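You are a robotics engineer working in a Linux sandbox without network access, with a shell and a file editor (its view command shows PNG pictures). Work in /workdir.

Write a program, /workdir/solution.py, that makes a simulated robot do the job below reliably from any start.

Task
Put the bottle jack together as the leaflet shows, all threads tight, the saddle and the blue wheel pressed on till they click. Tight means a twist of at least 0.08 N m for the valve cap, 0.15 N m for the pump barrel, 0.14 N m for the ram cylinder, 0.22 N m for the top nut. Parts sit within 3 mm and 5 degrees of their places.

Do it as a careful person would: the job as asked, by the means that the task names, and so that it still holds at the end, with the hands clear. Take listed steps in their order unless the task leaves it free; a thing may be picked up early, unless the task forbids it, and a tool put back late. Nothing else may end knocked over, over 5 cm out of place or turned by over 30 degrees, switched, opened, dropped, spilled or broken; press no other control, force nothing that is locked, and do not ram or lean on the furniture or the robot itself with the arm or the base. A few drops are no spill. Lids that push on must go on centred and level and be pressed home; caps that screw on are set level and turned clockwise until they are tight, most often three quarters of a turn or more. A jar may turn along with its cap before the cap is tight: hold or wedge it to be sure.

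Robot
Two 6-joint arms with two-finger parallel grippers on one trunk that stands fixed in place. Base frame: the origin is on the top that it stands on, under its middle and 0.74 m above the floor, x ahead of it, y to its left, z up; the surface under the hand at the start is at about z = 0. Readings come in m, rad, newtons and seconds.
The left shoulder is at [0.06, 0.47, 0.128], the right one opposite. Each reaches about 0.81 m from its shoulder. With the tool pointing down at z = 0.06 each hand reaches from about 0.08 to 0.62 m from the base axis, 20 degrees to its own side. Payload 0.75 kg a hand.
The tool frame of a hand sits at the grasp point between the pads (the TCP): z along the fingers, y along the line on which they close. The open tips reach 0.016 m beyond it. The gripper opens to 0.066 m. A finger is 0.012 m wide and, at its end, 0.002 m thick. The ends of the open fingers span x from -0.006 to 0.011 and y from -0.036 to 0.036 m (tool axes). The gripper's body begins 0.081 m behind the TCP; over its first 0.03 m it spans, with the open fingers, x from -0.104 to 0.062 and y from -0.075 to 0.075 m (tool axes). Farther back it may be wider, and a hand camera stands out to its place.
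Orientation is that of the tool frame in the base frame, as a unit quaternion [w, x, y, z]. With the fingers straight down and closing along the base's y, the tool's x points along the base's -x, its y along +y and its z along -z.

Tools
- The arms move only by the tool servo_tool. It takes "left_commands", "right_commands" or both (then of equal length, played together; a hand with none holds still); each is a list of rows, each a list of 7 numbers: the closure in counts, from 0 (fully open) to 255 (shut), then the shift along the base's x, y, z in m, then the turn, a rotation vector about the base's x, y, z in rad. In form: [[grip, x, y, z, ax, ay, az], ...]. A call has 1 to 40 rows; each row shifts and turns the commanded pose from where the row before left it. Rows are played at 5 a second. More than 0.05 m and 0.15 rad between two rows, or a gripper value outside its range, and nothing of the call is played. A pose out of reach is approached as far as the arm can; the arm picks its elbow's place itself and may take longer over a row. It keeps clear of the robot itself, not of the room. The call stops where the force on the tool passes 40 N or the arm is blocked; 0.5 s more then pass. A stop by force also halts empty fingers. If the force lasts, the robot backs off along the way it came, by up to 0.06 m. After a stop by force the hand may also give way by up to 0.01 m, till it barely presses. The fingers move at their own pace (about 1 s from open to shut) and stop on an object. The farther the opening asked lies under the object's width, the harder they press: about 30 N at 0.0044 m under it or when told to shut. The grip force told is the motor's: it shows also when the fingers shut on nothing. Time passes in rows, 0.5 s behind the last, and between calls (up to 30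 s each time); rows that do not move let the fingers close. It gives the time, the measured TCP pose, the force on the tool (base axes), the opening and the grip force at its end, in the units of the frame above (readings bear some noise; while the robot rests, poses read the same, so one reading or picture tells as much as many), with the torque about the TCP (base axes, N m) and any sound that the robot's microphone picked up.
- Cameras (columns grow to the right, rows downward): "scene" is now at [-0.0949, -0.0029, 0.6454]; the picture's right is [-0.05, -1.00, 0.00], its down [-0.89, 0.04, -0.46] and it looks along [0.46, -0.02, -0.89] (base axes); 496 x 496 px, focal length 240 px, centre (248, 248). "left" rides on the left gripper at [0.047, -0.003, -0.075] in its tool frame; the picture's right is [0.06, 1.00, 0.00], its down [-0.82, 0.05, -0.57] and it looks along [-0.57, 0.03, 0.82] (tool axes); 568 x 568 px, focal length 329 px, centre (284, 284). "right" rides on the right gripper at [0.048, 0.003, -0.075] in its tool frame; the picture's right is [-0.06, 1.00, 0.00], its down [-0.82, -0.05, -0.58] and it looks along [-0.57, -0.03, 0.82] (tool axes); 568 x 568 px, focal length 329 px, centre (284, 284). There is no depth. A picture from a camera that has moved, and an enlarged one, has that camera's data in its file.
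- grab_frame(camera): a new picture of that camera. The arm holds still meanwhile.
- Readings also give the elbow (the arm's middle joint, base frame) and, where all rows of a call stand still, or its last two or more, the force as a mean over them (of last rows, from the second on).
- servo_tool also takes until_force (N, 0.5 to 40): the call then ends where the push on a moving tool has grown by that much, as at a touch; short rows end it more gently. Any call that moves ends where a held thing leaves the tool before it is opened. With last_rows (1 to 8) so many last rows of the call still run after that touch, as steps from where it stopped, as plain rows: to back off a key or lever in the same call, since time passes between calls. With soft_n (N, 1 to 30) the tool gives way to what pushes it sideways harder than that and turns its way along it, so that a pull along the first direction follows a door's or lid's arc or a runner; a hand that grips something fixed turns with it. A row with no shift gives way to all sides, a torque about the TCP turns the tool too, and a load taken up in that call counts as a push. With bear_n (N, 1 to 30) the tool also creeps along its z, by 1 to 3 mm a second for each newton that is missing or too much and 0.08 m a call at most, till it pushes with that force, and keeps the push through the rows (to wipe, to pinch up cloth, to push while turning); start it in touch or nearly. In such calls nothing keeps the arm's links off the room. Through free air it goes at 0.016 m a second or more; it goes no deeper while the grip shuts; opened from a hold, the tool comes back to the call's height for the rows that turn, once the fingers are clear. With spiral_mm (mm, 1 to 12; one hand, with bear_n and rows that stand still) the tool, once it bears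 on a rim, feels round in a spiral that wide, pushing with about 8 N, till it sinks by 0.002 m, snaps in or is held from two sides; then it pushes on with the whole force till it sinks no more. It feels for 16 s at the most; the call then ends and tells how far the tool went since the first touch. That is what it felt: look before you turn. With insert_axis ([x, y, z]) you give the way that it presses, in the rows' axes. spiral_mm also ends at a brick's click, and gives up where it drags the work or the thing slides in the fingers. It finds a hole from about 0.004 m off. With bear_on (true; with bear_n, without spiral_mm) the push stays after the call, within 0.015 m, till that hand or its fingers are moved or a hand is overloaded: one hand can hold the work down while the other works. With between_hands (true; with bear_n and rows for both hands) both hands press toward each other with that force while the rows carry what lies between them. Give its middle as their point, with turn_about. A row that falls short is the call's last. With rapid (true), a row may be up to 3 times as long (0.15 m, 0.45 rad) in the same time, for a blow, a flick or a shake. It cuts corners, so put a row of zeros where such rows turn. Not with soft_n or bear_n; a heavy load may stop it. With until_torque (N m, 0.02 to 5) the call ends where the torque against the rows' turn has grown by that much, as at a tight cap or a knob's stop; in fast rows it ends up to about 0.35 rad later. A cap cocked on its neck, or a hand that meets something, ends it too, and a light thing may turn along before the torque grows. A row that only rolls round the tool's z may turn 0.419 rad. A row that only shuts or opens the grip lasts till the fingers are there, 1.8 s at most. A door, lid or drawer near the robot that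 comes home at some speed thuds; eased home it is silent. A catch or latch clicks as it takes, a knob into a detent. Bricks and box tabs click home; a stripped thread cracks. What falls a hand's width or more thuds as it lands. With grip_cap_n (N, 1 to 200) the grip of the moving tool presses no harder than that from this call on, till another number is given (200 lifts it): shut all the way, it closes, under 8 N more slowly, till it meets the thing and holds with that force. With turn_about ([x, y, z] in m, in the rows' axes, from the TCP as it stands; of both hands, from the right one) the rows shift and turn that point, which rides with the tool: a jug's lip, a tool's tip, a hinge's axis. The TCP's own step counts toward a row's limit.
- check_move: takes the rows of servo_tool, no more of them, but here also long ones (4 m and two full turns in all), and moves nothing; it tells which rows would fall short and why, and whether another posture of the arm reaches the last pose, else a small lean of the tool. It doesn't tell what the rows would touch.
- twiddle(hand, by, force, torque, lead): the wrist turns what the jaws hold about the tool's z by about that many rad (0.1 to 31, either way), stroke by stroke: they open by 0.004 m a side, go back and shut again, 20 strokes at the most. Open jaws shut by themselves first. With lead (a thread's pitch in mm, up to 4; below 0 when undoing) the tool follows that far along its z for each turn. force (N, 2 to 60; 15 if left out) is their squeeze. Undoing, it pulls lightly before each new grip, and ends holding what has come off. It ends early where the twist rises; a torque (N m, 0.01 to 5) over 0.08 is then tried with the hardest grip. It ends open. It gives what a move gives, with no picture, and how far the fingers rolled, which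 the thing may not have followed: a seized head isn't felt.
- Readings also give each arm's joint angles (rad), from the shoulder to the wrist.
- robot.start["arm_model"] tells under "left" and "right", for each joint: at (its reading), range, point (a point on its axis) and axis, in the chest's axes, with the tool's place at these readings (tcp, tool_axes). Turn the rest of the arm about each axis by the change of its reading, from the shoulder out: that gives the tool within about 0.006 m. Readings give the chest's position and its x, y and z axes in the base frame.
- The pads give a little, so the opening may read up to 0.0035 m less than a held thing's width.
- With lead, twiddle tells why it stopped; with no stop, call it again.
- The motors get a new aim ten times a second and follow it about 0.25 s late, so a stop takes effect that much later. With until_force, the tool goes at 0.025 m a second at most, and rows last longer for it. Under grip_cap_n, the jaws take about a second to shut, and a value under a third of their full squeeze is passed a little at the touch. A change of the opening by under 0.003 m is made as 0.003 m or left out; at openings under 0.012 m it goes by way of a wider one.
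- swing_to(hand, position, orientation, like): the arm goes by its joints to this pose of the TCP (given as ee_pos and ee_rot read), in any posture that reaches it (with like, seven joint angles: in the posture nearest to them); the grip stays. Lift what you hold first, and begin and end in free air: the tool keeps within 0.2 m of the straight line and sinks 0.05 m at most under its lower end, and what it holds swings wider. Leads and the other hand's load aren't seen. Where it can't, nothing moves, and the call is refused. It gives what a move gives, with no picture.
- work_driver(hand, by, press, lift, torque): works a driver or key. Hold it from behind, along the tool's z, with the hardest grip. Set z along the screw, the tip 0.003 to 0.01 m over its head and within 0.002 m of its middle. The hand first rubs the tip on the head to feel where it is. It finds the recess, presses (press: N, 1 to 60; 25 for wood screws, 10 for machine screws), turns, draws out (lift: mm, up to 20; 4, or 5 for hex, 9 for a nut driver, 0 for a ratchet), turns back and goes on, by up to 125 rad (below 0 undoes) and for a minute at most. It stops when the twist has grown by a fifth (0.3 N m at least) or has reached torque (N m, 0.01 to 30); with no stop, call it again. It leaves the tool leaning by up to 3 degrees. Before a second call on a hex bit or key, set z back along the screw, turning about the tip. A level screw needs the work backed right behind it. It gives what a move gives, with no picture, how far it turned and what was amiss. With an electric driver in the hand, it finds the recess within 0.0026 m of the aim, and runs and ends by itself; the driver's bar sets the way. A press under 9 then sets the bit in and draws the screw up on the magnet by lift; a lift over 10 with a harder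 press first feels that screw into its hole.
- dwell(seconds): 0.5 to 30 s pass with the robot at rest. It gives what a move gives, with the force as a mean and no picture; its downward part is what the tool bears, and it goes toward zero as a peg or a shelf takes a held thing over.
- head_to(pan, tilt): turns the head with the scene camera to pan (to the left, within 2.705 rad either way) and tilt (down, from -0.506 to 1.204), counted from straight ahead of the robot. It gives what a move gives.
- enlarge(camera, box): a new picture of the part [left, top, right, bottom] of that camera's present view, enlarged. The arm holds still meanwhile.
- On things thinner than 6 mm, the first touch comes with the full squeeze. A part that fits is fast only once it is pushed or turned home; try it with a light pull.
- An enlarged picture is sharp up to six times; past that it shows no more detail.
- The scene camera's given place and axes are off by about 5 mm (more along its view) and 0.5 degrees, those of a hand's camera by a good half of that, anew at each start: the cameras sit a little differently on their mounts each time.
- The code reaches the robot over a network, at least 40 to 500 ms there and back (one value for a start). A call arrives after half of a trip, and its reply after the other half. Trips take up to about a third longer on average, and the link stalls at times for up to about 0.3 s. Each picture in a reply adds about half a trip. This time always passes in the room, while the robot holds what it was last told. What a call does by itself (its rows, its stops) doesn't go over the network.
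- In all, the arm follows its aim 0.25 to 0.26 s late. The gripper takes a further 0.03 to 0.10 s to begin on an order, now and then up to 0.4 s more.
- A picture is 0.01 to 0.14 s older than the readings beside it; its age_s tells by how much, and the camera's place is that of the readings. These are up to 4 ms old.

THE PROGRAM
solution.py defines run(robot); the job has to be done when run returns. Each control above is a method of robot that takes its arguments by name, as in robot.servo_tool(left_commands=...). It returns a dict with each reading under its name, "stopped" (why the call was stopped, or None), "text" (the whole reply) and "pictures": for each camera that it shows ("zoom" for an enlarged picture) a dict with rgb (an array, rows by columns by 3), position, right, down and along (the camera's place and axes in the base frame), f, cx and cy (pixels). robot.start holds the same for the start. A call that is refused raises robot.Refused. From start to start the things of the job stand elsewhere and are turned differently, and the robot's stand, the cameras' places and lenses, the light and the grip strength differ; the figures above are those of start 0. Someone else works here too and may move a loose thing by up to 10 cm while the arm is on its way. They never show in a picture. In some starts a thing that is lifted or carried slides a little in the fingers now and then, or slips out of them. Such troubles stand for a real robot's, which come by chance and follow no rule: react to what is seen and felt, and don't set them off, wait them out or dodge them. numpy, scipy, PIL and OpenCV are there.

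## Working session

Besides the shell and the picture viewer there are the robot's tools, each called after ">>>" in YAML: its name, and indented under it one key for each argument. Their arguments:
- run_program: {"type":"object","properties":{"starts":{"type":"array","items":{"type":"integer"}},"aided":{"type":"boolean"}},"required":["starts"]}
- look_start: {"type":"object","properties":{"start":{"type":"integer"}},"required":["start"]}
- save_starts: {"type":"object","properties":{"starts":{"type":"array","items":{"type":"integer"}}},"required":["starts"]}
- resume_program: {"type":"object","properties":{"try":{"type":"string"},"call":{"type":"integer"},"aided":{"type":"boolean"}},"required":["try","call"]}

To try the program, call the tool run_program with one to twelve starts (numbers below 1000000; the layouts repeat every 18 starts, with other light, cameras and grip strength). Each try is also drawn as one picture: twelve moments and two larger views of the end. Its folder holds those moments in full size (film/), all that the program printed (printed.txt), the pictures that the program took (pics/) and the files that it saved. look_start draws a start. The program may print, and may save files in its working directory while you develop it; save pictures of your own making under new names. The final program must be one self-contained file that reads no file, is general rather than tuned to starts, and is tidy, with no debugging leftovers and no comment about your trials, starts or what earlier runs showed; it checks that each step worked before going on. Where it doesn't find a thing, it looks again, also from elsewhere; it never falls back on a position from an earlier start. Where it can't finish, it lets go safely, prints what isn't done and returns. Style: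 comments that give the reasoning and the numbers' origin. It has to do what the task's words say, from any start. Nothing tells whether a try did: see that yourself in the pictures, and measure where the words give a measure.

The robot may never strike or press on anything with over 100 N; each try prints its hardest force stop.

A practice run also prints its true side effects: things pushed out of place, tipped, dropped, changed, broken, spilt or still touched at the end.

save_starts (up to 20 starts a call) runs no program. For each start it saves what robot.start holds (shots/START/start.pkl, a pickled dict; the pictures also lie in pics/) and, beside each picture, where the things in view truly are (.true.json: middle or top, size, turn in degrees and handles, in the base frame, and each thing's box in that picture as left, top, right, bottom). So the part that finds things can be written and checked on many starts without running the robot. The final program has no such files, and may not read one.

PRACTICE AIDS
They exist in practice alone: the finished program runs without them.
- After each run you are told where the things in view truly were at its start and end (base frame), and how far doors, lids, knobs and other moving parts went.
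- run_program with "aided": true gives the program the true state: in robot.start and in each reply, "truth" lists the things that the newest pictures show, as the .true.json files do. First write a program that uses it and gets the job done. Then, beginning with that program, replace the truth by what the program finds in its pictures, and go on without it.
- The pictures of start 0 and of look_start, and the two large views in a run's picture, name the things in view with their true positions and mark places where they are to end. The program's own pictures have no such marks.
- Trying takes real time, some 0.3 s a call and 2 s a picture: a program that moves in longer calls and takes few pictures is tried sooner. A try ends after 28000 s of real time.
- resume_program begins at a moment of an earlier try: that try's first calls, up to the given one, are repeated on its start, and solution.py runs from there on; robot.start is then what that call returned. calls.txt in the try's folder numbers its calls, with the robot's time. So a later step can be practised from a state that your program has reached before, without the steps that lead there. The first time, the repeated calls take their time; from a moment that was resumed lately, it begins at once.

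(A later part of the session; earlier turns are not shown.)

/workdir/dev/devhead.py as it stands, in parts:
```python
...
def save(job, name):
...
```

```bash
cd /workdir/dev; cat m7_bench.py m8_plan.py
```

```text
# ---------------------------------------------------------------- the bench and what is on it

class Thing:
    def __init__(self, kind, T):
        self.kind, self.T = kind, T
        self.fitted = []   # the solids of the parts that have been put on it

    @property
    def solids(self):
        return SHAPE[self.kind] + self.fitted

    @property
    def body(self):
        return self.solids, self.T

    @property
    def centre(self):
        return carry(self.T, middle(SHAPE[self.kind]))

    def overlaps(self, other):
        points = carry(inv(other.T) @ self.T, np.vstack([s.skin(6 * MM) for s in SHAPE[self.kind]] + [middle(SHAPE[self.kind])]))
        return min(s.gaps(points).min() for s in SHAPE[other.kind]) < 0


def seen_by(pic, bodies):
    return [(solids, inv(pic.T) @ T) for solids, T in bodies]


# Where a hand waits: outside the scene camera's view of the table.
PARKED = {side: joints_for(side, pose((0.25, SHOULDER[side][1], 0.28), DOWN)) for side in SHOULDER}


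class Bench:
    """What is known of the table, and the ways to look at it and to move over it."""

    def __init__(self, robot):
        self.robot = robot
        self.arms = {side: Arm(robot, side) for side in SHOULDER}
        self.base = None
        self.loose = []
        self.fixtures = []
        self.scene_error = np.zeros(3)   # by how much the scene camera misplaces things

    def bodies(self, without=()):
        return [thing.body for thing in [self.base, *self.loose, *self.fixtures] if thing and thing not in without]

    def room(self, arm, without=(), more=()):
        others = [body for other in self.arms.values() if other is not arm
                  for body in arm_bodies(other.side, other.q, other.width)]
        return Room(arm.side, self.bodies(without) + others + list(more))

    def travel(self, arm, q, more=(), margin=0.025):
        """Bring an arm through free air to these joint angles."""
        load = None
        if arm.load:
            thing, held = arm.load
            load = carry(held, np.vstack([s.skin(8 * MM) for s in SHAPE[thing.kind]]))
        room = self.room(arm, more=more)
        for share, speed in ((1, 0.03), (0.5, 0.02), (0.25, 0.012)):
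            way = room.way(arm.q, q, arm.width, load, margin * share)
            if way is not None:
                return arm.follow(way, speed)
        raise Trouble("no free way for the %s arm" % arm.side)

    def park(self, *arms, more=()):
        for arm in arms:
            if np.abs(arm.q - PARKED[arm.side]).max() > 0.15:
                self.travel(arm, PARKED[arm.side], more)

    # ------------------------------------------------------------ the view from the head

    def overview(self):
        """The table as the scene camera sees it: as a whole, and put together from enlarged parts."""
        shot = self.robot.grab_frame(camera="scene")["pictures"]["scene"]
        side, size = int(0.5 * shot["f"]), shot["rgb"].shape[1]
        tiles = []
        for row, columns in enumerate(([-1.5, -0.5, 0.5], [-2, -1, 0, 1])):
            top = int(shot["cy"] - 0.46 * shot["f"]) + row * side
            for column in columns:
                left = int(np.clip(shot["cx"] + column * side, 0, size - side))
                tiles.append(self.robot.enlarge(camera="scene", box=[left, top, left + side, top + side])["pictures"]["zoom"])
        pics = Picture(shot), mosaic(tiles)
        for pic in pics:
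            pic.T = shifted(pic.T, -self.scene_error)
        return pics

    def take_stock(self, pic, wanted, any_rest=False):
        """Add to the loose things those of the wanted kinds that the picture shows."""
        robot = [(STAND, np.eye(4))] + [b for arm in self.arms.values() for b in arm_bodies(arm.side, arm.q, arm.width)]
        known = self.bodies()
        free = open_table(pic, robot + known) & (pic.rgb.max(axis=2) > 0)
        found = [(score, Thing(kind, T)) for kind in set(wanted)
                 for score, T in sightings(pic, kind, RESTS[kind][:None if any_rest else 1], free, seen_by(pic, known))]
        wanted = list(wanted)
        for score, thing in sorted(found, key=lambda sighting: -sighting[0]):
            if score > 0.6 and thing.kind in wanted and not any(thing.overlaps(t) or t.overlaps(thing) for t in self.loose):
                thing.score = score
                self.loose.append(thing)
                wanted.remove(thing.kind)
        return wanted

    def survey(self):
        """Clear the view, and find the leaflet, the base and the parts."""
        # The hands start over everything, and the straight way to the side leads up and off the leaflet.
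        for arm in self.arms.values():
            arm.follow(along(arm.side, arm.T, tool_at(arm.side, PARKED[arm.side])))
        self.robot.head_to(pan=0, tilt=1.05)
        whole, close = self.overview()
        score, T = find_leaflet(whole)
        self.fixtures = [Thing("leaflet", T)]
        self.take_stock(close, ["base"])
        self.base = self.loose.pop()
        missing = self.take_stock(close, [kind for kind in COUNT if kind != "base" for _ in range(COUNT[kind])])
        log("missing", missing, whole=whole, close=close, truth=Spy.truth, things=[(t.kind, t.T, t.score) for t in self.loose], leaflet=T, base=self.base.T)
        self.place_rack()
        seen = self.base.T
        self.calibrate()
        # The hands now know the base's place better than the head's camera does.
        self.scene_error = (seen - self.base.T)[:3, 3]
        for thing in self.loose + self.fixtures:
            thing.T = shifted(thing.T, -self.scene_error)

    def place_rack(self):
        """The rack has the table's colour, so its pose is taken from the three rings on it."""
        rings = [thing for thing in self.loose if thing.kind in ("seal", "washer")]
        best = 0.01, None
        for count in (3, 2):
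            for spots in itertools.permutations(RACK, count):
                for some in itertools.combinations(rings, count):
                    if all(ring.kind == kind for ring, (kind, _) in zip(some, spots)):
                        model, seen = np.array([at for _, at in spots]) * MM, np.array([ring.centre for ring in some])
                        (x, y, _), (u, v, _) = (model - model.mean(axis=0)).T, (seen - seen.mean(axis=0)).T
                        T = pose(seen.mean(axis=0) * [1, 1, 0], Z * np.arctan2(x @ v - y @ u, x @ u + y @ v)) @ pose(-model.mean(axis=0))
                        best = min(best, (np.abs(carry(T, model) - seen)[:, :2].max(), T), key=lambda trial: trial[0])
            if best[1] is not None:
                self.fixtures.append(Thing("rack", best[1]))
                return

    # ------------------------------------------------------------ learning the arms' errors

    def base_in(self, pic, arm):
        """The base's pose in the camera's axes and how sure that is, when the camera may be turned
        by several degrees from how it is thought to be."""
        solids, best = SHAPE["base"], (0, None, None)
        others = seen_by(pic, self.bodies(without=[self.base])) + arm.in_view()
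        for roll in (0, -5 * DEG, 5 * DEG):
            T = inv(pic.T) @ self.base.T
            sight = unit(carry(T, middle(solids)))
            T = pose(rot=sight * roll) @ T
            T = pose(rot=swing(sight, pic.rays(best_shift(pic, solids, T, 0.25 * pic.f, others)[1]))) @ T
            for reach in (20, 10, 5):
                T, share, info = fit(pic, solids, T, [0.015] * 3 + [0.1] * 3, others, reach)
            if share > best[0]:
                best = share, T, info
            if share > 0.6:
                break
        return best

    def viewpoints(self, arm, count):
        """Joint angles from which the base is seen so as to tell the most about the arm's errors."""
        chance, room = np.random.default_rng(1), self.room(arm)
        aim, offers = carry(self.base.T, [0, 0, 0.03]), []
        for _ in range(400):
            rot = turn(np.r_[chance.normal(size=2) * 0.45, 0]) @ turn(Z * chance.uniform(-np.pi, np.pi)) @ DOWN
            # The base is to be a little above the picture's middle, where the fingers don't hide it.
            sight = carry(arm.mount, unit([0, -0.3, 1]) * chance.uniform(0.19, 0.27))
            q = joints_for(arm.side, pose(aim - rot @ sight, rot))
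            if leeway(q) > 0 and (rot @ unit(sight - arm.mount[:3, 3]))[2] < -0.6 and room.clearance(q, OPEN, enough=0.05) > 0.045:
                camera = tool_at(arm.side, q) @ arm.mount
                J = np.array([step_between(camera, tool_at(arm.side, q + 1e-4 * e) @ arm.mount) / 1e-4 for e in np.eye(6)])
                J = np.c_[J.T, np.eye(6), step_map(inv(self.base.T) @ camera)[:, [0, 1, 5]]]
                offers.append((q, J.T @ np.diag(1 / np.square([0.5 * MM] * 3 + [0.003] * 3)) @ J))
        known, chosen = np.diag(1 / np.r_[ARM_DOUBT, [0.02] * 3] ** 2), []
        for _ in range(min(count, len(offers))):
            q, info = offers.pop(int(np.argmax([np.linalg.slogdet(known + info)[1] for _, info in offers])))
            known, chosen = known + info, chosen + [q]
        return sorted(chosen, key=lambda q: q[5])

    def solve_arms(self, views):
        """Joint offsets and camera mounts that explain the views, and the base's poses. A view is (arm,
        angles as read, the base in the camera's axes, weights, number of the base's place)."""
        arms, guess = list(self.arms.values()), self.base.T
        places = max(view[4] for view in views) + 1
        doubt = np.r_[ARM_DOUBT, ARM_DOUBT, [0.1, 0.1, 1] * places]

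        def unpack(x):
            x = x * doubt
            return ({arm: (e[:6], nudged(arm.told_mount, e[6:])) for arm, e in zip(arms, x[:24].reshape(2, 12))},
                    [nudged(guess, [dx, dy, 0, 0, 0, yaw]) for dx, dy, yaw in x[24:].reshape(-1, 3)])

        def misses(x):
            errors, bases = unpack(x)
            return np.concatenate([weights @ step_between(seen, inv(tool_at(arm.side, read + errors[arm][0]) @ errors[arm][1]) @ bases[place])
                                   for arm, read, seen, weights, place in views] + [x])

        result = least_squares(misses, np.zeros(len(doubt)), method="lm")
        return 2 * result.cost, *unpack(result.x)

    def calibrate(self):
        """Look at the base from several sides with each hand, and work out the arms' errors from that."""
        views, cost, place = [], 0, 0
        for arm in self.arms.values():
            for q in self.viewpoints(arm, 7):
                self.travel(arm, q, margin=0.045)
                pic = arm.look()
                share, seen, info = self.base_in(pic, arm)
                log("view", arm.side, share, q, pic=pic, seen=seen)
                if share < 0.5:
                    continue
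                # The joints' readings have steps of 1.5 mrad, which bounds what a view can tell.
                floor = step_map(inv(seen)) @ np.diag([0.3 * MM] * 3 + [0.0012] * 3)
                weights = np.linalg.cholesky(np.linalg.inv(np.linalg.inv(info) + floor @ floor.T)).T
                result = self.solve_arms(views + [(arm, pic.read, seen, weights, place)])
                if result[0] > cost + 60:   # far more than the six numbers of a view may add: it was moved
                    place += 1
                    result = self.solve_arms(views + [(arm, pic.read, seen, weights, place)])
                views.append((arm, pic.read, seen, weights, place))
                cost, errors, bases = result
                arm.offsets, arm.mount = errors[arm]
                self.base.T = bases[-1]
                log("  cost", cost, place, arm.offsets / DEG, step_between(arm.told_mount, arm.mount) * 1e3, self.base.T[:2, 3] * 1e3, yaw_of(self.base.T) / DEG)
            self.park(arm)
        for arm in self.arms.values():
            arm.offsets, arm.mount = errors[arm]


# How far the six joints, and the camera's place and turn, are apt to be off, as the task gives it.
ARM_DOUBT = np.array([2 * DEG] * 6 + [2.5 * MM] * 3 + [0.35 * DEG] * 3)


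# ---------------------------------------------------------------- where to take hold

PAD = np.array([2, 0, 10]) * MM   # the middle of the pads' flat ends, in the tool's axes

# For each kind: its width between the fingers and the places along its axis at which it may be taken,
# in mm, the best first. They leave the fingertips clear of what the part goes into.
HOLDS = {
    "valve": (10.6, [22.5, 13]), "cap": (28.1, [15]), "washer": (26.5, [1.5]), "barrel": (25, [32, 22]),
    "seal": (3, [4]), "cylinder": (30.7, [100, 62]), "ram": (22, [126, 80]), "tank": (49, [72, 50]),
    "nut": (46.2, [14]), "wheel": (24, [11.5]), "saddle": (31, [10.5]), "spring": (22, [14.5, 10]),
    "plunger": (25, [40]), "lever": (15.8, [52]), "pin": (20, [46]), "handle": (22, [95]),
}
SCREWED = {"cap": 0.08, "barrel": 0.15, "cylinder": 0.14, "nut": 0.22}   # N m, from the task
# Weight in N and height of its middle in mm, of the parts heavy enough to swivel between the fingers.
HEAVY = {"cylinder": (3.3, 57), "ram": (4.1, 70), "lever": (2.0, 50), "handle": (1.6, 85)}
EITHER_WAY = {"cylinder": 115, "spring": 20, "seal": 5, "washer": 2.4, "valve": 24}   # alike at both ends; lengths in mm
WALL = 24.6   # a seal squashes in a grip across it, so it is taken by its wall, this many mm from its middle
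CLICKED = ("wheel", "saddle")
# Lines of sight over the part of a hand's picture that the fingers leave free.
SIGHTS = unit([(x, y, 1) for x in np.linspace(-0.75, 0.75, 9) for y in np.linspace(-0.75, -0.05, 5)])


def opening(width, leaving):
    """How far the fingers open to take or to leave a part. Inside a seal there is little room."""
    return min(OPEN, width + (0.018 if not leaving else 0.004 if width < 0.006 else 0.01))


def stroke(kind):
    """By how much the hand turns to and fro when it screws; beside the barrel the post is in the way."""
    return 0.56 if kind == "barrel" else np.pi / 3


class Seat:
    """A part's place in the base's axes. It comes from the side that way points to, and starts to
    go in depth before it; from clear before it on, the hand is free to go any way. A light push
    leaves it short of its place by the length of a thread or a catch, or, for a thin ring, by what
    the fingertips stand out."""

    def __init__(self, kind, at, depth, clear=0, short=0, axis=Z, way=None):
        self.kind, self.T = kind, pose(np.array(at) * MM, swing(Z, axis))
        self.depth, self.clear, self.short = depth * MM, max(depth, clear) * MM, short * MM
        self.way = axis if way is None else way


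# The leaflet's steps 2 to 17.
STEPS = [
    *(Seat("valve", (*port, PLATE), 13.7) for port in PORTS),
    *(Seat("cap", (*port, 23.5), 8.2, 18, short=4.5) for port in PORTS),
    Seat("washer", (*STUD, PLATE), 12.8, short=5),
    Seat("barrel", (*STUD, 20.3), 10.5, short=4.5),
    Seat("seal", (*RING, PLATE), 14, short=14),
    Seat("cylinder", (*RING, PLATE), 11.2, short=4.5),
    Seat("ram", (*RING, PLATE), 115),
    Seat("tank", (*RING, 23), 30, 141),
    Seat("seal", (*RING, 107.5), 36, 57, short=36),
    Seat("nut", (*RING, 112.5), 20.5, 52, short=4.5),
    Seat("wheel", (*WHEEL_STUD, 22.3), 10.4, short=3),
    Seat("saddle", (*RING, 154.5), 9.5, short=3),
    Seat("spring", (*STUD, 56), 5),
    Seat("plunger", (*STUD, 40.5), 20.5, 36),
    Seat("lever", (14, 0, PIVOT[2]), 17.5, axis=X, way=Z),
    Seat("pin", (PIVOT[0], 19.5, PIVOT[2]), 34, axis=-Y),
    Seat("handle", (85, 0, PIVOT[2]), 36, axis=X),
]


def drawn_back(tool, by):
    return nudged(tool, [0, 0, -by, 0, 0, 0])


def hold_on(station, lean, aside, roll):
    """The tool's pose in a part's axes. With no lean it comes from the part's far end."""
    return pose((0, 0, station * MM), turn(Z * roll) @ DOWN @ turn(Y * lean)) @ pose(Y * aside * MM - PAD)


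def rolls(kind, seated):
    """The turns about its axis at which a part can be held. Only square to the post can the hand work the barrel."""
    return np.arange(0, FULL, HALF if kind == "lever" or kind == "barrel" and seated else FULL / 6 if kind == "nut" else 15 * DEG)


def ways_to_hold(kind):
    return [(station, lean * DEG, aside) for station in HOLDS[kind][1] for lean in range(-165, 181, 15)
            for aside in ((WALL, -WALL) if kind == "seal" else (0,))]


class Site:
    """A pose at which a part lies, or is to be set, and how well each arm can hold it there."""

    def __init__(self, rooms, kind, T, seat=None, base=None):
        self.rooms, self.kind, self.T, self.seat, self.base = rooms, kind, T, seat, base
        self.width = HOLDS[kind][0] * MM
        self.known = {}

    def stations(self, tool):
        """The poses that the tool passes, from the hold on outward."""
        if self.seat is not None:
            out = self.base.T[:3, :3] @ self.seat.way
            last = 0 if self.kind in SCREWED or self.kind in CLICKED else self.seat.short
            way = [shifted(tool, out * d) for d in (last, self.seat.depth, self.seat.clear + 0.02)]
            return way + [drawn_back(way[0], 0.045)]
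        return [tool, drawn_back(tool, 0.03), drawn_back(tool, 0.07), shifted(tool, Z * 0.04)]

    def strain(self, arm, tool):
        """How awkward that pose of the tool is for the arm, and its joint angles on the way out."""
        tilt = np.arccos(np.clip(-tool[2, 2], -1, 1))
        if abs(tool[2, 1]) > 0.1 or tilt > 70 * DEG or (self.seat and self.kind in SCREWED and tilt > 5 * DEG):
            return np.inf, None
        way = np.array([joints_for(arm.side, T) for T in self.stations(tool)])
        spare = min(map(leeway, way))
        if self.seat and self.kind in SCREWED:
            spare = min(spare, HIGHEST[5] - abs(way[0][5]) - stroke(self.kind))
        # A load makes the arm hang, so that its aim is straighter than the elbow is.
        weight, bend = HEAVY.get(self.kind, (0, 0))[0], way[:, 2].min() - CRANK
        if spare < 0 or bend < 0.4 + 0.05 * weight or np.abs(way - way[0]).max() > 1.5:
            return np.inf, None
        stretch = (1 + 3 * weight) * max(0, 0.95 - bend) ** 2
        return tilt ** 2 + stretch + 0.03 * abs(way[0][5]) + 3 * max(0, 0.15 - spare), way

    def squeeze(self, arm, way):
        """How little room the hand has on that way. The fingertips may come closer to things than the rest."""
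        room, least = self.rooms[arm], 0.012
        width = opening(self.width, self.seat)
        for q in way:
            least = room.clearance(q, width, enough=least, tips=False)
            if least < 1.5 * MM:
                return np.inf
        tips = min(room.clearance(way[0], w, enough=0.006) for w in (width, self.width))
        if tips < (-1.5 * MM if self.seat else 0):
            return np.inf
        return 0.5 * (1 - least / 0.012) ** 2 + 0.2 * (1 - tips / 0.006) ** 2

    def blindness(self, arm, tool):
        """How badly the hand's camera sees the base when the part is about to go in."""
        if self.seat is None:
            return 0
        camera = self.stations(tool)[1] @ arm.mount
        far = cast([(self.base.solids, inv(camera) @ self.base.T)], SIGHTS)[0]
        near = np.mean(far < 0.07)
        return 2 * near + max(0, 0.5 - 1.5 * (np.mean(far < np.inf) - near))

    def best(self, arm, hold):
        """The least cost of a hold over the rolls about the part's axis, and the tool's pose for it."""
        if (arm, hold) not in self.known:
            best = np.inf, None
            weight, height = HEAVY.get(self.kind, (0, 0))
            # The pads bear a twist of some 0.06 N m.
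            if weight * abs(hold[0] - height) * MM * np.hypot(*self.T[:2, 2]) < 0.06:
                tools = [self.T @ hold_on(*hold, roll) for roll in rolls(self.kind, self.seat)]
                for (cost, way), tool in sorted(((self.strain(arm, T), T) for T in tools), key=lambda offer: offer[0][0]):
                    if cost >= best[0] - 0.01:
                        break
                    cost += self.blindness(arm, tool)
                    if cost < best[0]:
                        best = min(best, (cost + self.squeeze(arm, way), tool), key=lambda offer: offer[0])
            self.known[arm, hold] = best
        return self.known[arm, hold]


class Move:
    """The easiest way to take a part from one site to another, if there is one under the bound."""

    def __init__(self, start, goal, bound=np.inf):
        self.goal, self.cost = goal, np.inf
        for hold in sorted(ways_to_hold(start.kind), key=lambda hold: abs(hold[1])):
            for arm in start.rooms:
                cost = 0.2 * HOLDS[start.kind][1].index(hold[0])
                for site in sorted((start, goal), key=lambda site: not site.known):
                    if cost < min(bound, self.cost):
                        cost += site.best(arm, hold)[0]
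                if cost < min(bound, self.cost):
                    self.cost, self.arm, self.start = cost, arm, start
                    self.take, self.leave = start.best(arm, hold)[1], goal.best(arm, hold)[1]


def free_spots(room, near, count):
    """Places on the table with room around them, the best first and not too close to each other."""
    grid = [np.array([x, y, 0.02]) for x in np.arange(0.1, 0.55, 0.025) for y in np.arange(-0.4, 0.41, 0.025)]
    gaps = [room.gap(np.array([p, p + Z * 0.06]), enough=0.1, table=False) for p in grid]
    merits = [gap - 0.1 * min(np.linalg.norm(p - n) for n in near) - 0.1 * abs(p[1]) for p, gap in zip(grid, gaps)]
    spots = []
    for k in np.argsort(merits)[::-1]:
        if gaps[k] > 0.035 and len(spots) < count and all(np.linalg.norm(grid[k] * [1, 1, 0] - p) > 0.07 for p in spots):
            spots.append(grid[k] * [1, 1, 0])
    return spots


def first_move(bench, thing, seat):
    """The first move of the easiest route to the seat. A part that lies the wrong way, or out of the
    right arm's reach, is set down on the table on the way, once or twice."""
    kind = thing.kind
    rooms = {arm: Room(arm.side, bench.bodies(without=[thing])) for arm in bench.arms.values()}
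    room = next(iter(rooms.values()))
    flips = [np.eye(4)] + ([overturned(EITHER_WAY[kind])] if kind in EITHER_WAY and abs(thing.T[2, 2]) < 0.5 else [])
    starts = [Site(rooms, kind, thing.T @ flip) for flip in flips]
    goal = Site(rooms, kind, bench.base.T @ seat.T, seat, bench.base)
    cheapest = functools.partial(min, key=lambda move: move.cost)
    best = cheapest(Move(start, goal) for start in starts)
    least, stop = best.cost, 1.5   # a stop on the way costs as much as a tool that leans by 70 degrees
    if least < stop + 0.5:
        return best
    skin = np.vstack([s.skin(10 * MM) for s in SHAPE[kind]])
    rests = [(rest, period) for rest, period in RESTS[kind] if rest[2, 2] > -0.5 and carry(rest, skin)[:, 2].min() < 5 * MM]
    stages = [Site(rooms, kind, T) for spot in free_spots(room, [thing.centre, bench.base.centre], 8) for rest, period in rests
              for T in (pose(spot, Z * yaw) @ rest for yaw in (np.arange(0, FULL, 45 * DEG) if abs(rest[2, 2]) < 0.5 else [0]))
              if room.gap(carry(T, skin), table=False) > 0.02]
    reached, leading = [], []
    for stage in sorted(stages, key=lambda stage: -stage.T[2, 2]):
        if least < np.inf and stage.T[2, 2] < 0.5 < goal.T[2, 2]:
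            break
        first = cheapest(Move(start, stage, least - stop) for start in starts)
        last = Move(stage, goal, least - stop)
        reached, leading = reached + [first], leading + [last]
        if first.cost + stop + last.cost < least:
            best, least = first, first.cost + stop + last.cost
    if least == np.inf:
        for first, last in sorted(itertools.product(reached, leading), key=lambda pair: pair[0].cost + pair[1].cost):
            if first.cost + last.cost < np.inf and Move(first.goal, last.start).cost < np.inf:
                return first
        raise Trouble("no way to bring the %s to its place" % kind)
    return best
```

```bash
cd /workdir/dev; cat m9_job.py devhead.py mk.sh build.sh show.sh lib.py x_steps.py
```

```text
# ---------------------------------------------------------------- the job

STILL = np.zeros(6)
SPRINGINESS = 0.87 * MM   # how far the aim lies beyond a touch for each newton
TIPS = np.array([3, 0, 16.6]) * MM   # the middle between the fingertips, in the tool's axes


class Job(Bench):

    def other(self, arm):
        return next(other for other in self.arms.values() if other is not arm)

    # ------------------------------------------------------------ looking with the hand

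    def refind(self, arm, thing, reach=0.025):
        """Correct a loose thing's pose from a picture by the hand."""
        pic, solids = arm.look(), SHAPE[thing.kind]
        others = seen_by(pic, self.bodies(without=[thing])) + arm.in_view()
        far = np.linalg.norm(thing.centre - pic.T[:3, 3])
        T = match(pic, solids, thing.T, reach * pic.f / far, others)[1]
        for reach in (12, 5):
            T, score = settle(pic, solids, T, others, reach)
        log("refind", thing.kind, score, (T - thing.T)[:3, 3] * 1e3, turn_of(T @ inv(thing.T))[2] / DEG, pic=pic, kind=thing.kind, T=T, width=arm.width, mount=arm.mount)
        if score < 0.6:
            raise Trouble("the %s is not where it was" % thing.kind)
        thing.T = T

    def check_load(self, arm, pic):
        """Correct the load's pose in the fingers. It is taken to have slid only where that fits the picture clearly better."""
        thing, held = arm.load
        prior, pads, fingers = inv(arm.mount) @ held, inv(held) @ pose(PAD), arm.in_view(load=False)
        trials = []
        for doubt, reaches in (([0.7 * MM, 0.4 * MM, 0.7 * MM, 0.3 * DEG, 0.5 * DEG, 0.3 * DEG], (6, 4)),
                               ([3 * MM, 0.7 * MM, 3 * MM, 1 * DEG, 6 * DEG, 1 * DEG], (20, 10, 4))):
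            T = prior
            for reach in reaches:
                T, share, _ = fit(pic, SHAPE[thing.kind], T, doubt, fingers, reach, prior, pads)
            trials.append((share, arm.mount @ T))
        share, seen = trials[1] if trials[1][0] > trials[0][0] + 0.08 else trials[0]
        log("load", thing.kind, arm.width * 1e3, *[(round(s, 2), step_between(pose(PAD), T @ pads) * ([1e3] * 3 + [1 / DEG] * 3)) for s, T in trials], pic=pic, kind=thing.kind, held=held, seen=seen, mount=arm.mount, width=arm.width)
        arm.load = thing, seen
        return share

    def check_base(self, arm, pic):
        """Correct the base's place. Gives its pose as seen from here, which takes in what the arm's own is still off by."""
        others = seen_by(pic, self.bodies(without=[self.base])) + arm.in_view()
        T = prior = inv(pic.T) @ self.base.T
        for reach in (12, 5):
            T, share, _ = fit(pic, self.base.solids, T, [4 * MM, 4 * MM, 1.5 * MM, 0.3 * DEG, 0.3 * DEG, 2 * DEG], others, reach, prior)
        seen = pic.T @ T
        log("base", share, step_between(self.base.T, seen) * ([1e3] * 3 + [1 / DEG] * 3), pic=pic, Tc=T, mount=arm.mount, width=arm.width, n=len(self.base.fitted))
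        if share < 0.4:
            return self.base.T
        self.base.T = pose([*seen[:2, 3], 0], Z * yaw_of(seen))
        return seen

    def check_seated(self, arm, seat):
        """Look whether the part is in its place."""
        pic = arm.look()
        base = inv(pic.T) @ self.check_base(arm, pic)
        others = [(self.base.solids, base)] + arm.in_view()
        T = prior = base @ seat.T
        for reach in (10, 4):
            T, share, _ = fit(pic, SHAPE[seat.kind], T, [0.5 * MM, 0.5 * MM, 3 * MM, 1 * DEG, 1 * DEG, 20 * DEG], others, reach, prior)
        log("seated", seat.kind, share, step_between(prior, T) * ([1e3] * 3 + [1 / DEG] * 3), truth_of(self, seat.kind), pic=pic, Tc=T, base=base, kind=seat.kind, mount=arm.mount, width=arm.width)

    # ------------------------------------------------------------ taking and leaving

    def pick(self, thing, arm, tool):
        width = HOLDS[thing.kind][0] * MM
        hold = inv(thing.T) @ tool
        self.park(self.other(arm))
        arm.open_to(opening(width, False))
        self.travel(arm, self.lookout(arm, thing, tool))
        self.refind(arm, thing)
        tool = thing.T @ hold
        if np.linalg.norm(turn_of(inv(tool) @ arm.T)) > 10 * DEG:
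            self.travel(arm, joints_for(arm.side, drawn_back(tool, 0.07)))
        arm.follow(along(arm.side, arm.T, drawn_back(tool, 0.025)), speed=0.015)
        arm.settle_at(drawn_back(tool, 0.025), 2.5 * MM)
        arm.settle_at(tool, 0.8 * MM)
        log("at hold", step_between(tool, arm.T) * 1e3)
        arm.grip(0)
        log("gripped", arm.width * 1e3, step_between(tool, arm.T) * 1e3)
        if abs(arm.width - width) > min(3.5 * MM, 0.7 * width):
            raise Trouble("the fingers did not close on the %s" % thing.kind)
        held = inv(arm.T) @ thing.T
        # The fingers have brought it into the middle between them.
        arm.load = thing, shifted(held, -Y * carry(held, carry(hold, PAD))[1])
        self.loose.remove(thing)
        # The first millimetres go slowly and straight, off the washer's peg and clear of the neighbours.
        start = arm.T
        for height in (0.006, 0.013):
            arm.step_to(shifted(start, Z * height))
        # Under a load the arm trails its aim by centimetres.
        arm.settle_at(shifted(start, Z * 0.04), 6 * MM)

    def lookout(self, arm, thing, tool):
        """Joint angles from which to look at a thing before it is taken: on the way in, unless the
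        view would be too flat from there to tell where it lies."""
        before, room = drawn_back(tool, 0.07), self.room(arm)
        if unit(thing.centre - (before @ arm.mount)[:3, 3])[2] > -0.7:
            for lean in (0, 0.3, -0.3, 0.6, -0.6):
                rot = turn(tool[:3, 1] * lean) @ swing(tool[:3, 2], -Z) @ tool[:3, :3]
                q = joints_for(arm.side, pose(thing.centre - rot @ carry(arm.mount, [0, -0.04, 0.19]), rot))
                if leeway(q) > 0 and room.clearance(q, OPEN) > 0.015:
                    return q
        return joints_for(arm.side, before)

    def aim(self, arm, S, tool):
        """The tool's pose that puts its load at S, turned about the load's axis so as to be like tool."""
        thing, held = arm.load
        spin = yaw_of(inv(S) @ tool @ held)
        if thing.kind == "lever":
            spin = np.round(spin / HALF) * HALF
        return S @ pose(rot=Z * spin) @ inv(held)

    def bear(self, arm, way, force, seconds=1.0, **options):
        return arm.play([STILL] * round(seconds * 5), bear_n=force, insert_axis=[float(v) for v in way], **options)

    def ease(self, arm, way=-Z):
        """Take the push off, so that the hand doesn't lurch when it opens."""
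        push = -arm.force @ way
        if push > 2:
            arm.play([np.r_[-way * push * SPRINGINESS, 0, 0, 0]])

    def let_go(self, arm, way=-Z, back=0.045):
        self.ease(arm, way)
        if arm.load:
            arm.grip(opening(arm.width, True))
        arm.load = None
        log("let go", arm.T[:3, 3] * 1e3, arm.force)
        arm.follow(along(arm.side, arm.T, drawn_back(arm.T, back)), speed=0.015)

    def put(self, arm, S, tool):
        """Set the load down on the table."""
        thing, _ = arm.load
        self.travel(arm, joints_for(arm.side, shifted(self.aim(arm, S, tool), Z * 0.04)))
        self.check_load(arm, arm.look())
        tool = self.aim(arm, S, tool)
        arm.follow(along(arm.side, arm.T, shifted(tool, Z * 0.012)), speed=0.012)
        arm.settle_at(shifted(tool, Z * 0.003), 1.5 * MM)
        r = self.bear(arm, -Z, 2, 1.4)
        log("put", state(arm, tool, Z, r))
        thing.T = shifted(S, ((arm.T @ arm.load[1])[:3, 3] - S[:3, 3]) * [1, 1, 0])
        self.let_go(arm)
        self.loose.append(thing)

    def fetch(self, seat):
        """Take a part for that seat, by way of the table if need be. Gives the arm, and its tool's pose at the seat."""
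        thing = min((t for t in self.loose if t.kind == seat.kind), key=lambda t: np.linalg.norm(t.centre - self.base.centre))
        while True:
            move = first_move(self, thing, seat)
            log("plan", seat.kind, move.cost, move.arm.side, "tilts", [round(np.arccos(np.clip(-T[2, 2], -1, 1)) / DEG) for T in (move.take, move.leave)], "to", move.goal.T[:3, 3] * 1e3, "cam", (inv(self.base.T) @ move.leave)[:2, 0], "hold", carry(inv(move.start.T) @ move.take, PAD) * 1e3)
            thing.T = move.start.T
            self.pick(thing, move.arm, move.take)
            if move.goal.seat:
                return move.arm, move.leave
            self.put(move.arm, move.goal.T, move.leave)

    # ------------------------------------------------------------ fitting

    def bring(self, arm, seat, tool):
        """Bring the load to just before its seat. Gives the tool's pose with it seated."""
        out = self.base.T[:3, :3] @ seat.way
        self.travel(arm, joints_for(arm.side, shifted(self.aim(arm, self.base.T @ seat.T, tool), out * (seat.clear + 0.02))))
        for back in (seat.clear + 0.006, seat.depth + 0.003):
            pic = arm.look()
            self.check_load(arm, pic)
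            tool = self.aim(arm, self.check_base(arm, pic) @ seat.T, tool)
            self.slide(arm, shifted(tool, out * back), out)
            log("before", back * 1e3, state(arm, shifted(tool, out * back), out))
        return tool

    def slide(self, arm, goal, out):
        """Go to a pose on the way in, in short steps that each take out what the last one strayed by."""
        for back in np.arange((arm.T - goal)[:3, 3] @ out - 0.02, 0.004, -0.015):
            arm.step_to(shifted(goal, out * back))
        arm.settle_at(goal, 0.6 * MM, arm.load[1][:3, 3])

    def push_in(self, arm, seat, tool):
        """Push the load in lightly. Where it catches on a rim, feel round for the way in."""
        out, end = self.base.T[:3, :3] @ seat.way, arm.load[1][:3, 3]

        def left():
            return (carry(arm.T, end) - carry(tool, end)) @ out

        arm.step_to(shifted(tool, out * (seat.depth - 0.003)))
        log("in", state(arm, tool, out))
        for spiral in (0, 3):
            if spiral:
                r = self.bear(arm, -out, 8, spiral_mm=spiral)
                log("spiral", state(arm, tool, out, r))
            was = np.inf
            while left() < was - 0.5 * MM:
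                was = left()
                r = self.bear(arm, -out, 4, min(4, 1 + max(0, was - seat.short) / 0.016))
                log("bear", state(arm, tool, out, r))
            if left() < seat.short + 2.5 * MM:
                return
        raise Trouble("the %s does not go in" % seat.kind)

    def screw(self, arm, seat, tool):
        """Turn the load till it is tight. The threads have three turns of 1.5 mm."""
        kind, width = seat.kind, arm.width
        axis = carry(self.base.T, seat.T[:3, 3])
        # The hand goes back to the part's axis each time, as it wanders while it works.
        centred = shifted(tool, (axis - carry(tool, [0.5 * MM, 0, 0])) * [1, 1, 0] + Z * 1.5 * MM)
        by = stroke(kind) * (1 if kind == "barrel" else 2.9)
        self.ease(arm)
        arm.grip(width + 0.012)
        arm.load = None
        for n in range(int(30 / by)):
            arm.open_to(width + 0.012)
            arm.settle_at(nudged(centred, [0, 0, 0, 0, 0, -stroke(kind) / 2]), 1.2 * MM, tries=4)
            reply = arm.note(self.robot.twiddle(hand=arm.side, by=by, force=20, torque=1.5 * SCREWED[kind], lead=1.5))
            if kind != "barrel" or n % 8 == 0 or "stopped" in reply["text"]: log("twiddle", n, state2(arm, centred, Z, reply))
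            if "rose to the torque" in reply["text"]:
                arm.open_to(width + 0.012)
                arm.settle_at(centred, 3 * MM, tries=1)
                return
        raise Trouble("the %s does not get tight" % kind)

    def click(self, arm, seat, tool):
        """Press the load on till it clicks, which takes up to 25 N."""
        for force in (12, 20, 28):
            reply = self.bear(arm, -Z, force, 2.4)
            log("press", force, state(arm, tool, Z, reply))
            if "click" in reply["text"]:
                return
        raise Trouble("the %s does not click" % seat.kind)

    def press_seal(self, arm, seat):
        """The seal lies on its spigot. Close the fingers round it to centre it, and press it down with both tips."""
        site = Site({arm: self.room(arm)}, "seal", self.base.T @ seat.T, Seat("seal", seat.T[:3, 3] / MM, 20), self.base)
        site.width = 0.056
        cost, tool = site.best(arm, (10, 0, 0))
        log("press seal", cost, (inv(self.base.T) @ tool)[:2, 0])
        arm.open_to(OPEN)
        self.travel(arm, joints_for(arm.side, drawn_back(tool, 0.045)))
        self.check_seated(arm, seat)
        S = self.base.T @ seat.T
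        tool = shifted(tool, S[:3, 3] - carry(tool, TIPS))
        arm.settle_at(shifted(tool, Z * 0.002), 0.8 * MM)
        arm.grip(0.053)
        arm.grip(0.062)
        arm.step_to(shifted(tool, Z * 0.022))
        arm.grip(0.047)
        arm.settle_at(shifted(tool, Z * 0.019), 0.6 * MM)
        self.check_seated(arm, seat)
        for force in (10, 14):
            self.bear(arm, -Z, force, 3)
            log("pressed", (arm.T - tool)[:3, 3] * 1e3, arm.force)
            if (arm.T - tool)[2, 3] < 7 * MM:
                return self.let_go(arm)
        raise Trouble("the seal does not go down")

    def fit_part(self, seat):
        arm, tool = self.fetch(seat)
        tool = self.bring(arm, seat, tool)
        if seat.kind == "seal":
            arm.step_to(shifted(tool, Z * seat.short))
        else:
            self.push_in(arm, seat, tool)
        if seat.kind in SCREWED:
            self.screw(arm, seat, tool)
        if seat.kind in CLICKED:
            self.click(arm, seat, tool)
        self.let_go(arm, -self.base.T[:3, :3] @ seat.way)
        if seat.kind == "seal":
            self.press_seal(arm, seat)
        self.check_seated(arm, seat)
        self.base.fitted += [solid.placed(seat.T) for solid in SHAPE[seat.kind]]

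# ---- dev only
import pickle, time, copy
LOG = []
np.set_printoptions(precision=2, suppress=True, linewidth=200)
def log(*a, **k):
    s = ' '.join(('%.3f' % x) if isinstance(x, (float, np.floating)) else str(x) for x in a)
    with open('log.txt', 'a') as f:
        f.write('[%d] ' % Spy.calls + s + '\n')
    if k:
        k = {n: (packed(v) if isinstance(v, Picture) else v) for n, v in k.items()}
        with open('log.pkl', 'ab') as f:
            pickle.dump(dict(text=s, call=Spy.calls, **k), f)
def packed(p):
    return dict(rgb=p.raw, f=p.f, centre=p.centre, T=p.T, read=getattr(p, 'read', None))
class Spy:
    calls = 0
    truth = []
    def __init__(self, robot):
        self._r = robot; self.start = robot.start; self.Refused = robot.Refused
    def __getattr__(self, name):
        f = getattr(self._r, name)
        def g(**k):
            Spy.calls += 1
            r = f(**k)
            if r.get('truth'): Spy.truth = r['truth']
            with open('replies.txt', 'a') as o:
                o.write('[%d] %s %s\n' % (Spy.calls, name, {n: (len(v) if 'commands' in n else v) for n, v in k.items()}))
                if name not in ('grab_frame', 'enlarge'):
                    side = k.get('hand') or ('left' if 'left_commands' in k else 'right')
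                    o.write('    ' + ' | '.join(l for l in r['text'].split('\n') if not l.startswith(('chest', 'head', 'left_' if side == 'right' else 'right_', side + '_j', side + '_el', side + '_ee_rot', side + ' joints'))) + '\n')
            return r
        return g
def save(job, name):
    st = dict(calls=Spy.calls, bench={k: v for k, v in job.__dict__.items() if k not in ('robot', 'arms')},
              arms={s: {k: v for k, v in a.__dict__.items() if k != 'robot'} for s, a in job.arms.items()})
    class P(pickle.Pickler):
        def persistent_id(self, o):
            if isinstance(o, type) and o.__name__ in ('Thing', 'Lathe', 'Block', 'Seat'): return ('cls', o.__name__)
            if isinstance(o, Arm): return ('arm', o.side)
    with open('state_%s.pkl' % name, 'wb') as f: P(f).dump(st)
    log('saved', name)
def restore(cls, robot, fn):
    job = cls.__new__(cls); job.robot = robot
    job.arms = {s: Arm.__new__(Arm) for s in SHOULDER}
    class U(pickle.Unpickler):
        def persistent_load(self, p): return globals()[p[1]] if p[0] == 'cls' else job.arms[p[1]]
    st = U(open(fn, 'rb')).load()
    job.__dict__.update(st['bench']); Spy.calls = st['calls']
    for s, a in job.arms.items(): a.__dict__.update(st['arms'][s]); a.robot = robot
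    return job

def truth_of(job, name):
    t = job.robot.grab_frame(camera='scene').get('truth', [])
    B = [x for x in t if x['name'] == 'jack base']
    if not B: return None
    B = pose([*B[0]['centre'][:2], 0], Z * B[0]['yaw'] * DEG)
    return [((carry(inv(B), x['centre']) * 1e3).round().tolist(), x['tilt'], x['yaw']) for x in t if name in x['name']]
def state(arm, tool, out, r=None):
    tip = arm.load[1][:3, 3]; d = carry(arm.T, tip) - carry(tool, tip)
    return 'left %.1f side %s tilt %s F %s w %.1f %s' % (d @ out * 1e3, (d - out * (d @ out)) * 1e3, turn_of(inv(tool) @ arm.T) / DEG, arm.force, arm.width * 1e3,
        '' if r is None else ' | '.join(l for l in r['text'].split('\n') if not l.startswith(('chest', 'head', 'left', 'right', 'clock'))))
def state2(arm, tool, out, r):
    d = arm.T[:3, 3] - tool[:3, 3]
    return 'left %.1f side %s rot %.0f F %s w %.1f %s' % (d @ out * 1e3, (d - out * (d @ out))[:2] * 1e3, turn_of(inv(tool) @ arm.T)[2] / DEG, arm.force, arm.width * 1e3,
        ' | '.join(l for l in r['text'].split('\n') if not l.startswith(('chest', 'head', 'left', 'right', 'clock'))))
#!/bin/bash
# usage: mk.sh statefile|fresh first last  -> dev solution doing STEPS[first:last]
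cd /workdir/dev
if [ "$1" = fresh ]; then init="b = Job(robot); b.survey(); save(b, 'cal')"; else init="b = restore(Job, robot, '/workdir/runs/$1')"; fi
cat > x_steps.py <<F


def run(robot):
    robot = Spy(robot)
    $init
    $4
    try:
        for n in range($2, $3):
            b.fit_part(STEPS[n])
            save(b, str(n))
    except Trouble as t:
        log('TROUBLE', t); print(t); save(b, 'trouble')
F
./build.sh x_steps.py
#!/bin/bash
# usage: build.sh exp.py  -> dev solution with logging
cd /workdir/dev; cat m[0-9]*.py devhead.py x_common.py $1 > ../solution.py; python3 -m py_compile ../solution.py && rm -rf ../__pycache__ && echo built
#!/bin/bash
# usage: show.sh run [grep -v pattern]
sed -e 's/np.float64//g; s/array//g; s/  */ /g; s/\[ /[/g; s/ \]/]/g; s/fingers rolled/rolled/' /workdir/runs/$1*/log.txt | cut -c1-${W:-200} | grep -v -E "${2:-base 0|at hold|before|let go}"
import glob,os,pickle,sys,time
from PIL import Image, ImageDraw
_d=os.path.dirname(os.path.abspath(__file__))
def source(): return ''.join(open(f).read() for f in sorted(glob.glob(_d+'/m[0-9]*.py')))
for _f in sorted(glob.glob(_d+'/m[0-9]*.py')): exec(compile(open(_f).read(),_f,'exec'))
np.set_printoptions(precision=2,suppress=True,linewidth=170)
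def overlay(pic,bodies,scale=1,cols=((0,255,0),(0,255,255),(255,0,255),(255,255,0)),gain=1.4,others=()):
    im=np.clip(pic.rgb*gain,0,255).astype(np.uint8)
    im=cv2.resize(im,None,fx=scale,fy=scale,interpolation=cv2.INTER_CUBIC)
    for i,(s,T) in enumerate(bodies):
        o=Outline(pic,s,T,[b for j,b in enumerate(bodies) if j!=i]+list(others))
        for p in pic.pixels(carry(T,o.points)):
            q=np.rint((p+.5)*scale-.5).astype(int); im[max(q[1],0):q[1]+1+(scale>=2),max(q[0],0):q[0]+1+(scale>=2)]=cols[i%len(cols)]
    return im
def sheet(ims,n,fn='/tmp/a.png',labels=None):
    h=max(i.shape[0] for i in ims); w=max(i.shape[1] for i in ims)
    W=Image.new('RGB',(w*n,h*((len(ims)+n-1)//n)))
    for k,i in enumerate(ims):
        im=Image.fromarray(np.ascontiguousarray(i))
        if labels: ImageDraw.Draw(im).text((3,3),str(labels[k]),fill=(255,255,255))
        W.paste(im,(w*(k%n),h*(k//n)))
    W.save(fn)
exec(open(_d+'/devhead.py').read())
def log(*a,**k): print(*a)
def unpack(d):
    T=d['T']; p=Picture(dict(rgb=d['rgb'],f=d['f'],cx=d['centre'][0]+.5,cy=d['centre'][1]+.5,right=T[:3,0],down=T[:3,1],along=T[:3,2],position=T[:3,3])); p.read=d['read']; return p
def entries(run):
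    f=open(glob.glob(f'{_d}/../runs/{run}*/log.pkl')[0],'rb'); out=[]
    while True:
        try: e=pickle.load(f)
        except EOFError: return out
        out.append({k:(unpack(v) if isinstance(v,dict) and 'rgb' in v else v) for k,v in e.items()})


def run(robot):
    robot = Spy(robot)
    b = restore(Job, robot, '/workdir/runs/028_start3/state_6.pkl')
    
    try:
        for n in range(7, 19):
            b.fit_part(STEPS[n])
            save(b, str(n))
    except Trouble as t:
        log('TROUBLE', t); print(t); save(b, 'trouble')
```

```bash
cd /workdir; ls runs/003*/pics runs/004*/pics runs/005*/pics | head -100; cd dev; ./show.sh 031 | tail -30
```

```text
runs/003_start0/pics:
000_left.json
000_left.png
000_right.json
000_right.png
000_scene.json
000_scene.png
005_scene.json
005_scene.png
006_zoom.json
006_zoom.png
007_zoom.json
007_zoom.png
008_zoom.json
008_zoom.png
009_zoom.json
009_zoom.png
010_zoom.json
010_zoom.png
012_scene.json
012_scene.png
013_zoom.json
013_zoom.png
014_zoom.json
014_zoom.png
015_zoom.json
015_zoom.png

runs/004_start0/pics:
000_left.json
000_left.png
000_right.json
000_right.png
000_scene.json
000_scene.png
003_left.json
003_left.png
007_zoom.json
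007_zoom.png
008_zoom.json
008_zoom.png
009_zoom.json
009_zoom.png
010_zoom.json
010_zoom.png
011_zoom.json
011_zoom.png
012_zoom.json
012_zoom.png

runs/005_start0/pics:
000_left.json
000_left.png
000_right.json
000_right.png
000_scene.json
000_scene.png
006_left.json
006_left.png
007_zoom.json
007_zoom.png
011_left.json
011_left.png
012_zoom.json
012_zoom.png
016_left.json
016_left.png
017_zoom.json
017_zoom.png
020_left.json
020_left.png
021_zoom.json
021_zoom.png
025_left.json
025_left.png
026_zoom.json
026_zoom.png
030_left.json
030_left.png
031_zoom.json
031_zoom.png
035_left.json
035_left.png
036_zoom.json
036_zoom.png
039_left.json
039_left.png
040_zoom.json
040_zoom.png
045_left.json
045_left.png
046_zoom.json
046_zoom.png
050_left.json
050_left.png
051_zoom.json
051_zoom.png
055_left.json
055_left.png
056_zoom.json
[528] plan cylinder 1.646 left tilts [30, 60] to [125. 175. 0.] cam [-0.13 -0.48] hold [0. -0. 62.]
[530] refind cylinder 0.973 [-4.54 -4.8 -0.] 1.027
[537] gripped 30.700 [-0.28 -0.11 0.07 -2. -2.48 0.09]
[542] load cylinder 30.700 ((0.79), ([0.88, -0.57, 0.86, -0. , 0.27, 0.])) ((0.77), ([1.34, -0.61, 0.75, 0. , 0.39, -0.01]))
[545] put left -0.7 side [-0.44 -0.78 0.] tilt [-0.04 -0.04 -0.13] F [-1.41 -0.1 0.02] w 30.7 
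[547] plan cylinder 0.009 left tilts [0, 0] to [281.79 84.54 18.] cam [-0.71 -0.71] hold [-0. -0. 100.]
[549] refind cylinder 0.945 [0.55 0.67 -0.] 3.394
[555] gripped 31.100 [-0.43 0.65 -0.7 -2.25 -4.86 -1.73]
[560] load cylinder 31.100 ((0.76), ([1.09, -0.62, 1.1 , 0.28, 0.03, -0.])) ((0.78), ([1.05, -0.62, 1.27, 0.33, 0.06, -0.01]))
[567] load cylinder 31.100 ((0.78), ([-0. , -0.02, 0.13, 0.05, 0.01, -0.])) ((0.78), ([-0.03, -0.01, 0.17, 0.06, 0.02, -0.]))
[574] in left 7.7 side [-1.31 0.47 0.] tilt [0.18 0.05 0.19] F [0.7 -1. -1.4] w 31.1 
[575] bear left -0.7 side [0.46 -1.71 0.] tilt [0.39 -0.65 0.19] F [0.62 -1.09 1.81] w 30.7 
[576] bear left -0.8 side [-0.68 -0.63 0.] tilt [0.21 -0.46 0.09] F [0.25 -0.68 2.74] w 30.7 
[580] twiddle 0 left 1.1 side [0.45 -0.59] rot 144 F [2.7 -5.52 -0.33] w 47.7 rolled: 3.037 | strokes: 2
[584] twiddle 1 left 0.2 side [0.03 -0.39] rot 144 F [1.96 -3.27 -0.47] w 47.7 rolled: 3.037 | strokes: 2
[588] twiddle 2 left -0.1 side [0.79 0.72] rot 144 F [2.89 -4.86 0.03] w 48.5 rolled: 3.037 | strokes: 2
[593] twiddle 3 left 0.7 side [-0.48 0.5] rot 144 F [1.73 -3.35 -1.46] w 48.8 rolled: 3.037 | strokes: 2
[598] twiddle 4 left -0.4 side [0.3 1.01] rot 144 F [0.84 -1.89 -1.4] w 48.5 rolled: 3.037 | strokes: 2
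[602] twiddle 5 left -0.4 side [-0.71 1.51] rot 144 F [3.15 -5.96 0.16] w 47.7 rolled: 3.037 | strokes: 2
[606] twiddle 6 left -1.6 side [-0.21 1.22] rot 144 F [3.78 -6.55 0.54] w 48.5 rolled: 3.037 | strokes: 2
[610] twiddle 7 left -0.8 side [0.41 0.32] rot 144 F [3.28 -5.51 0.04] w 48.8 rolled: 3.037 | strokes: 2
[614] twiddle 8 left -0.2 side [0.32 0.02] rot 144 F [2.53 -4.86 -0.13] w 48.5 rolled: 3.037 | strokes: 2
[614] TROUBLE the cylinder does not get tight
[614] saved trouble
```

```bash
cd /workdir/dev; export OMP_NUM_THREADS=1; python3 - <<'E'
from PIL import Image
import glob
fs=sorted(glob.glob('../runs/004_start0/pics/*zoom.png'))
ims=[Image.open(f).convert('RGB') for f in fs]
print([i.size for i in ims])
W=Image.new('RGB',(3*568,2*568))
for k,i in enumerate(ims): W.paste(i.resize((568,568)),(568*(k%3),568*(k//3)))
W.save('/tmp/a.png')
E
```

```text
[(496, 496), (496, 496), (496, 496), (496, 496), (496, 496), (496, 496)]
```

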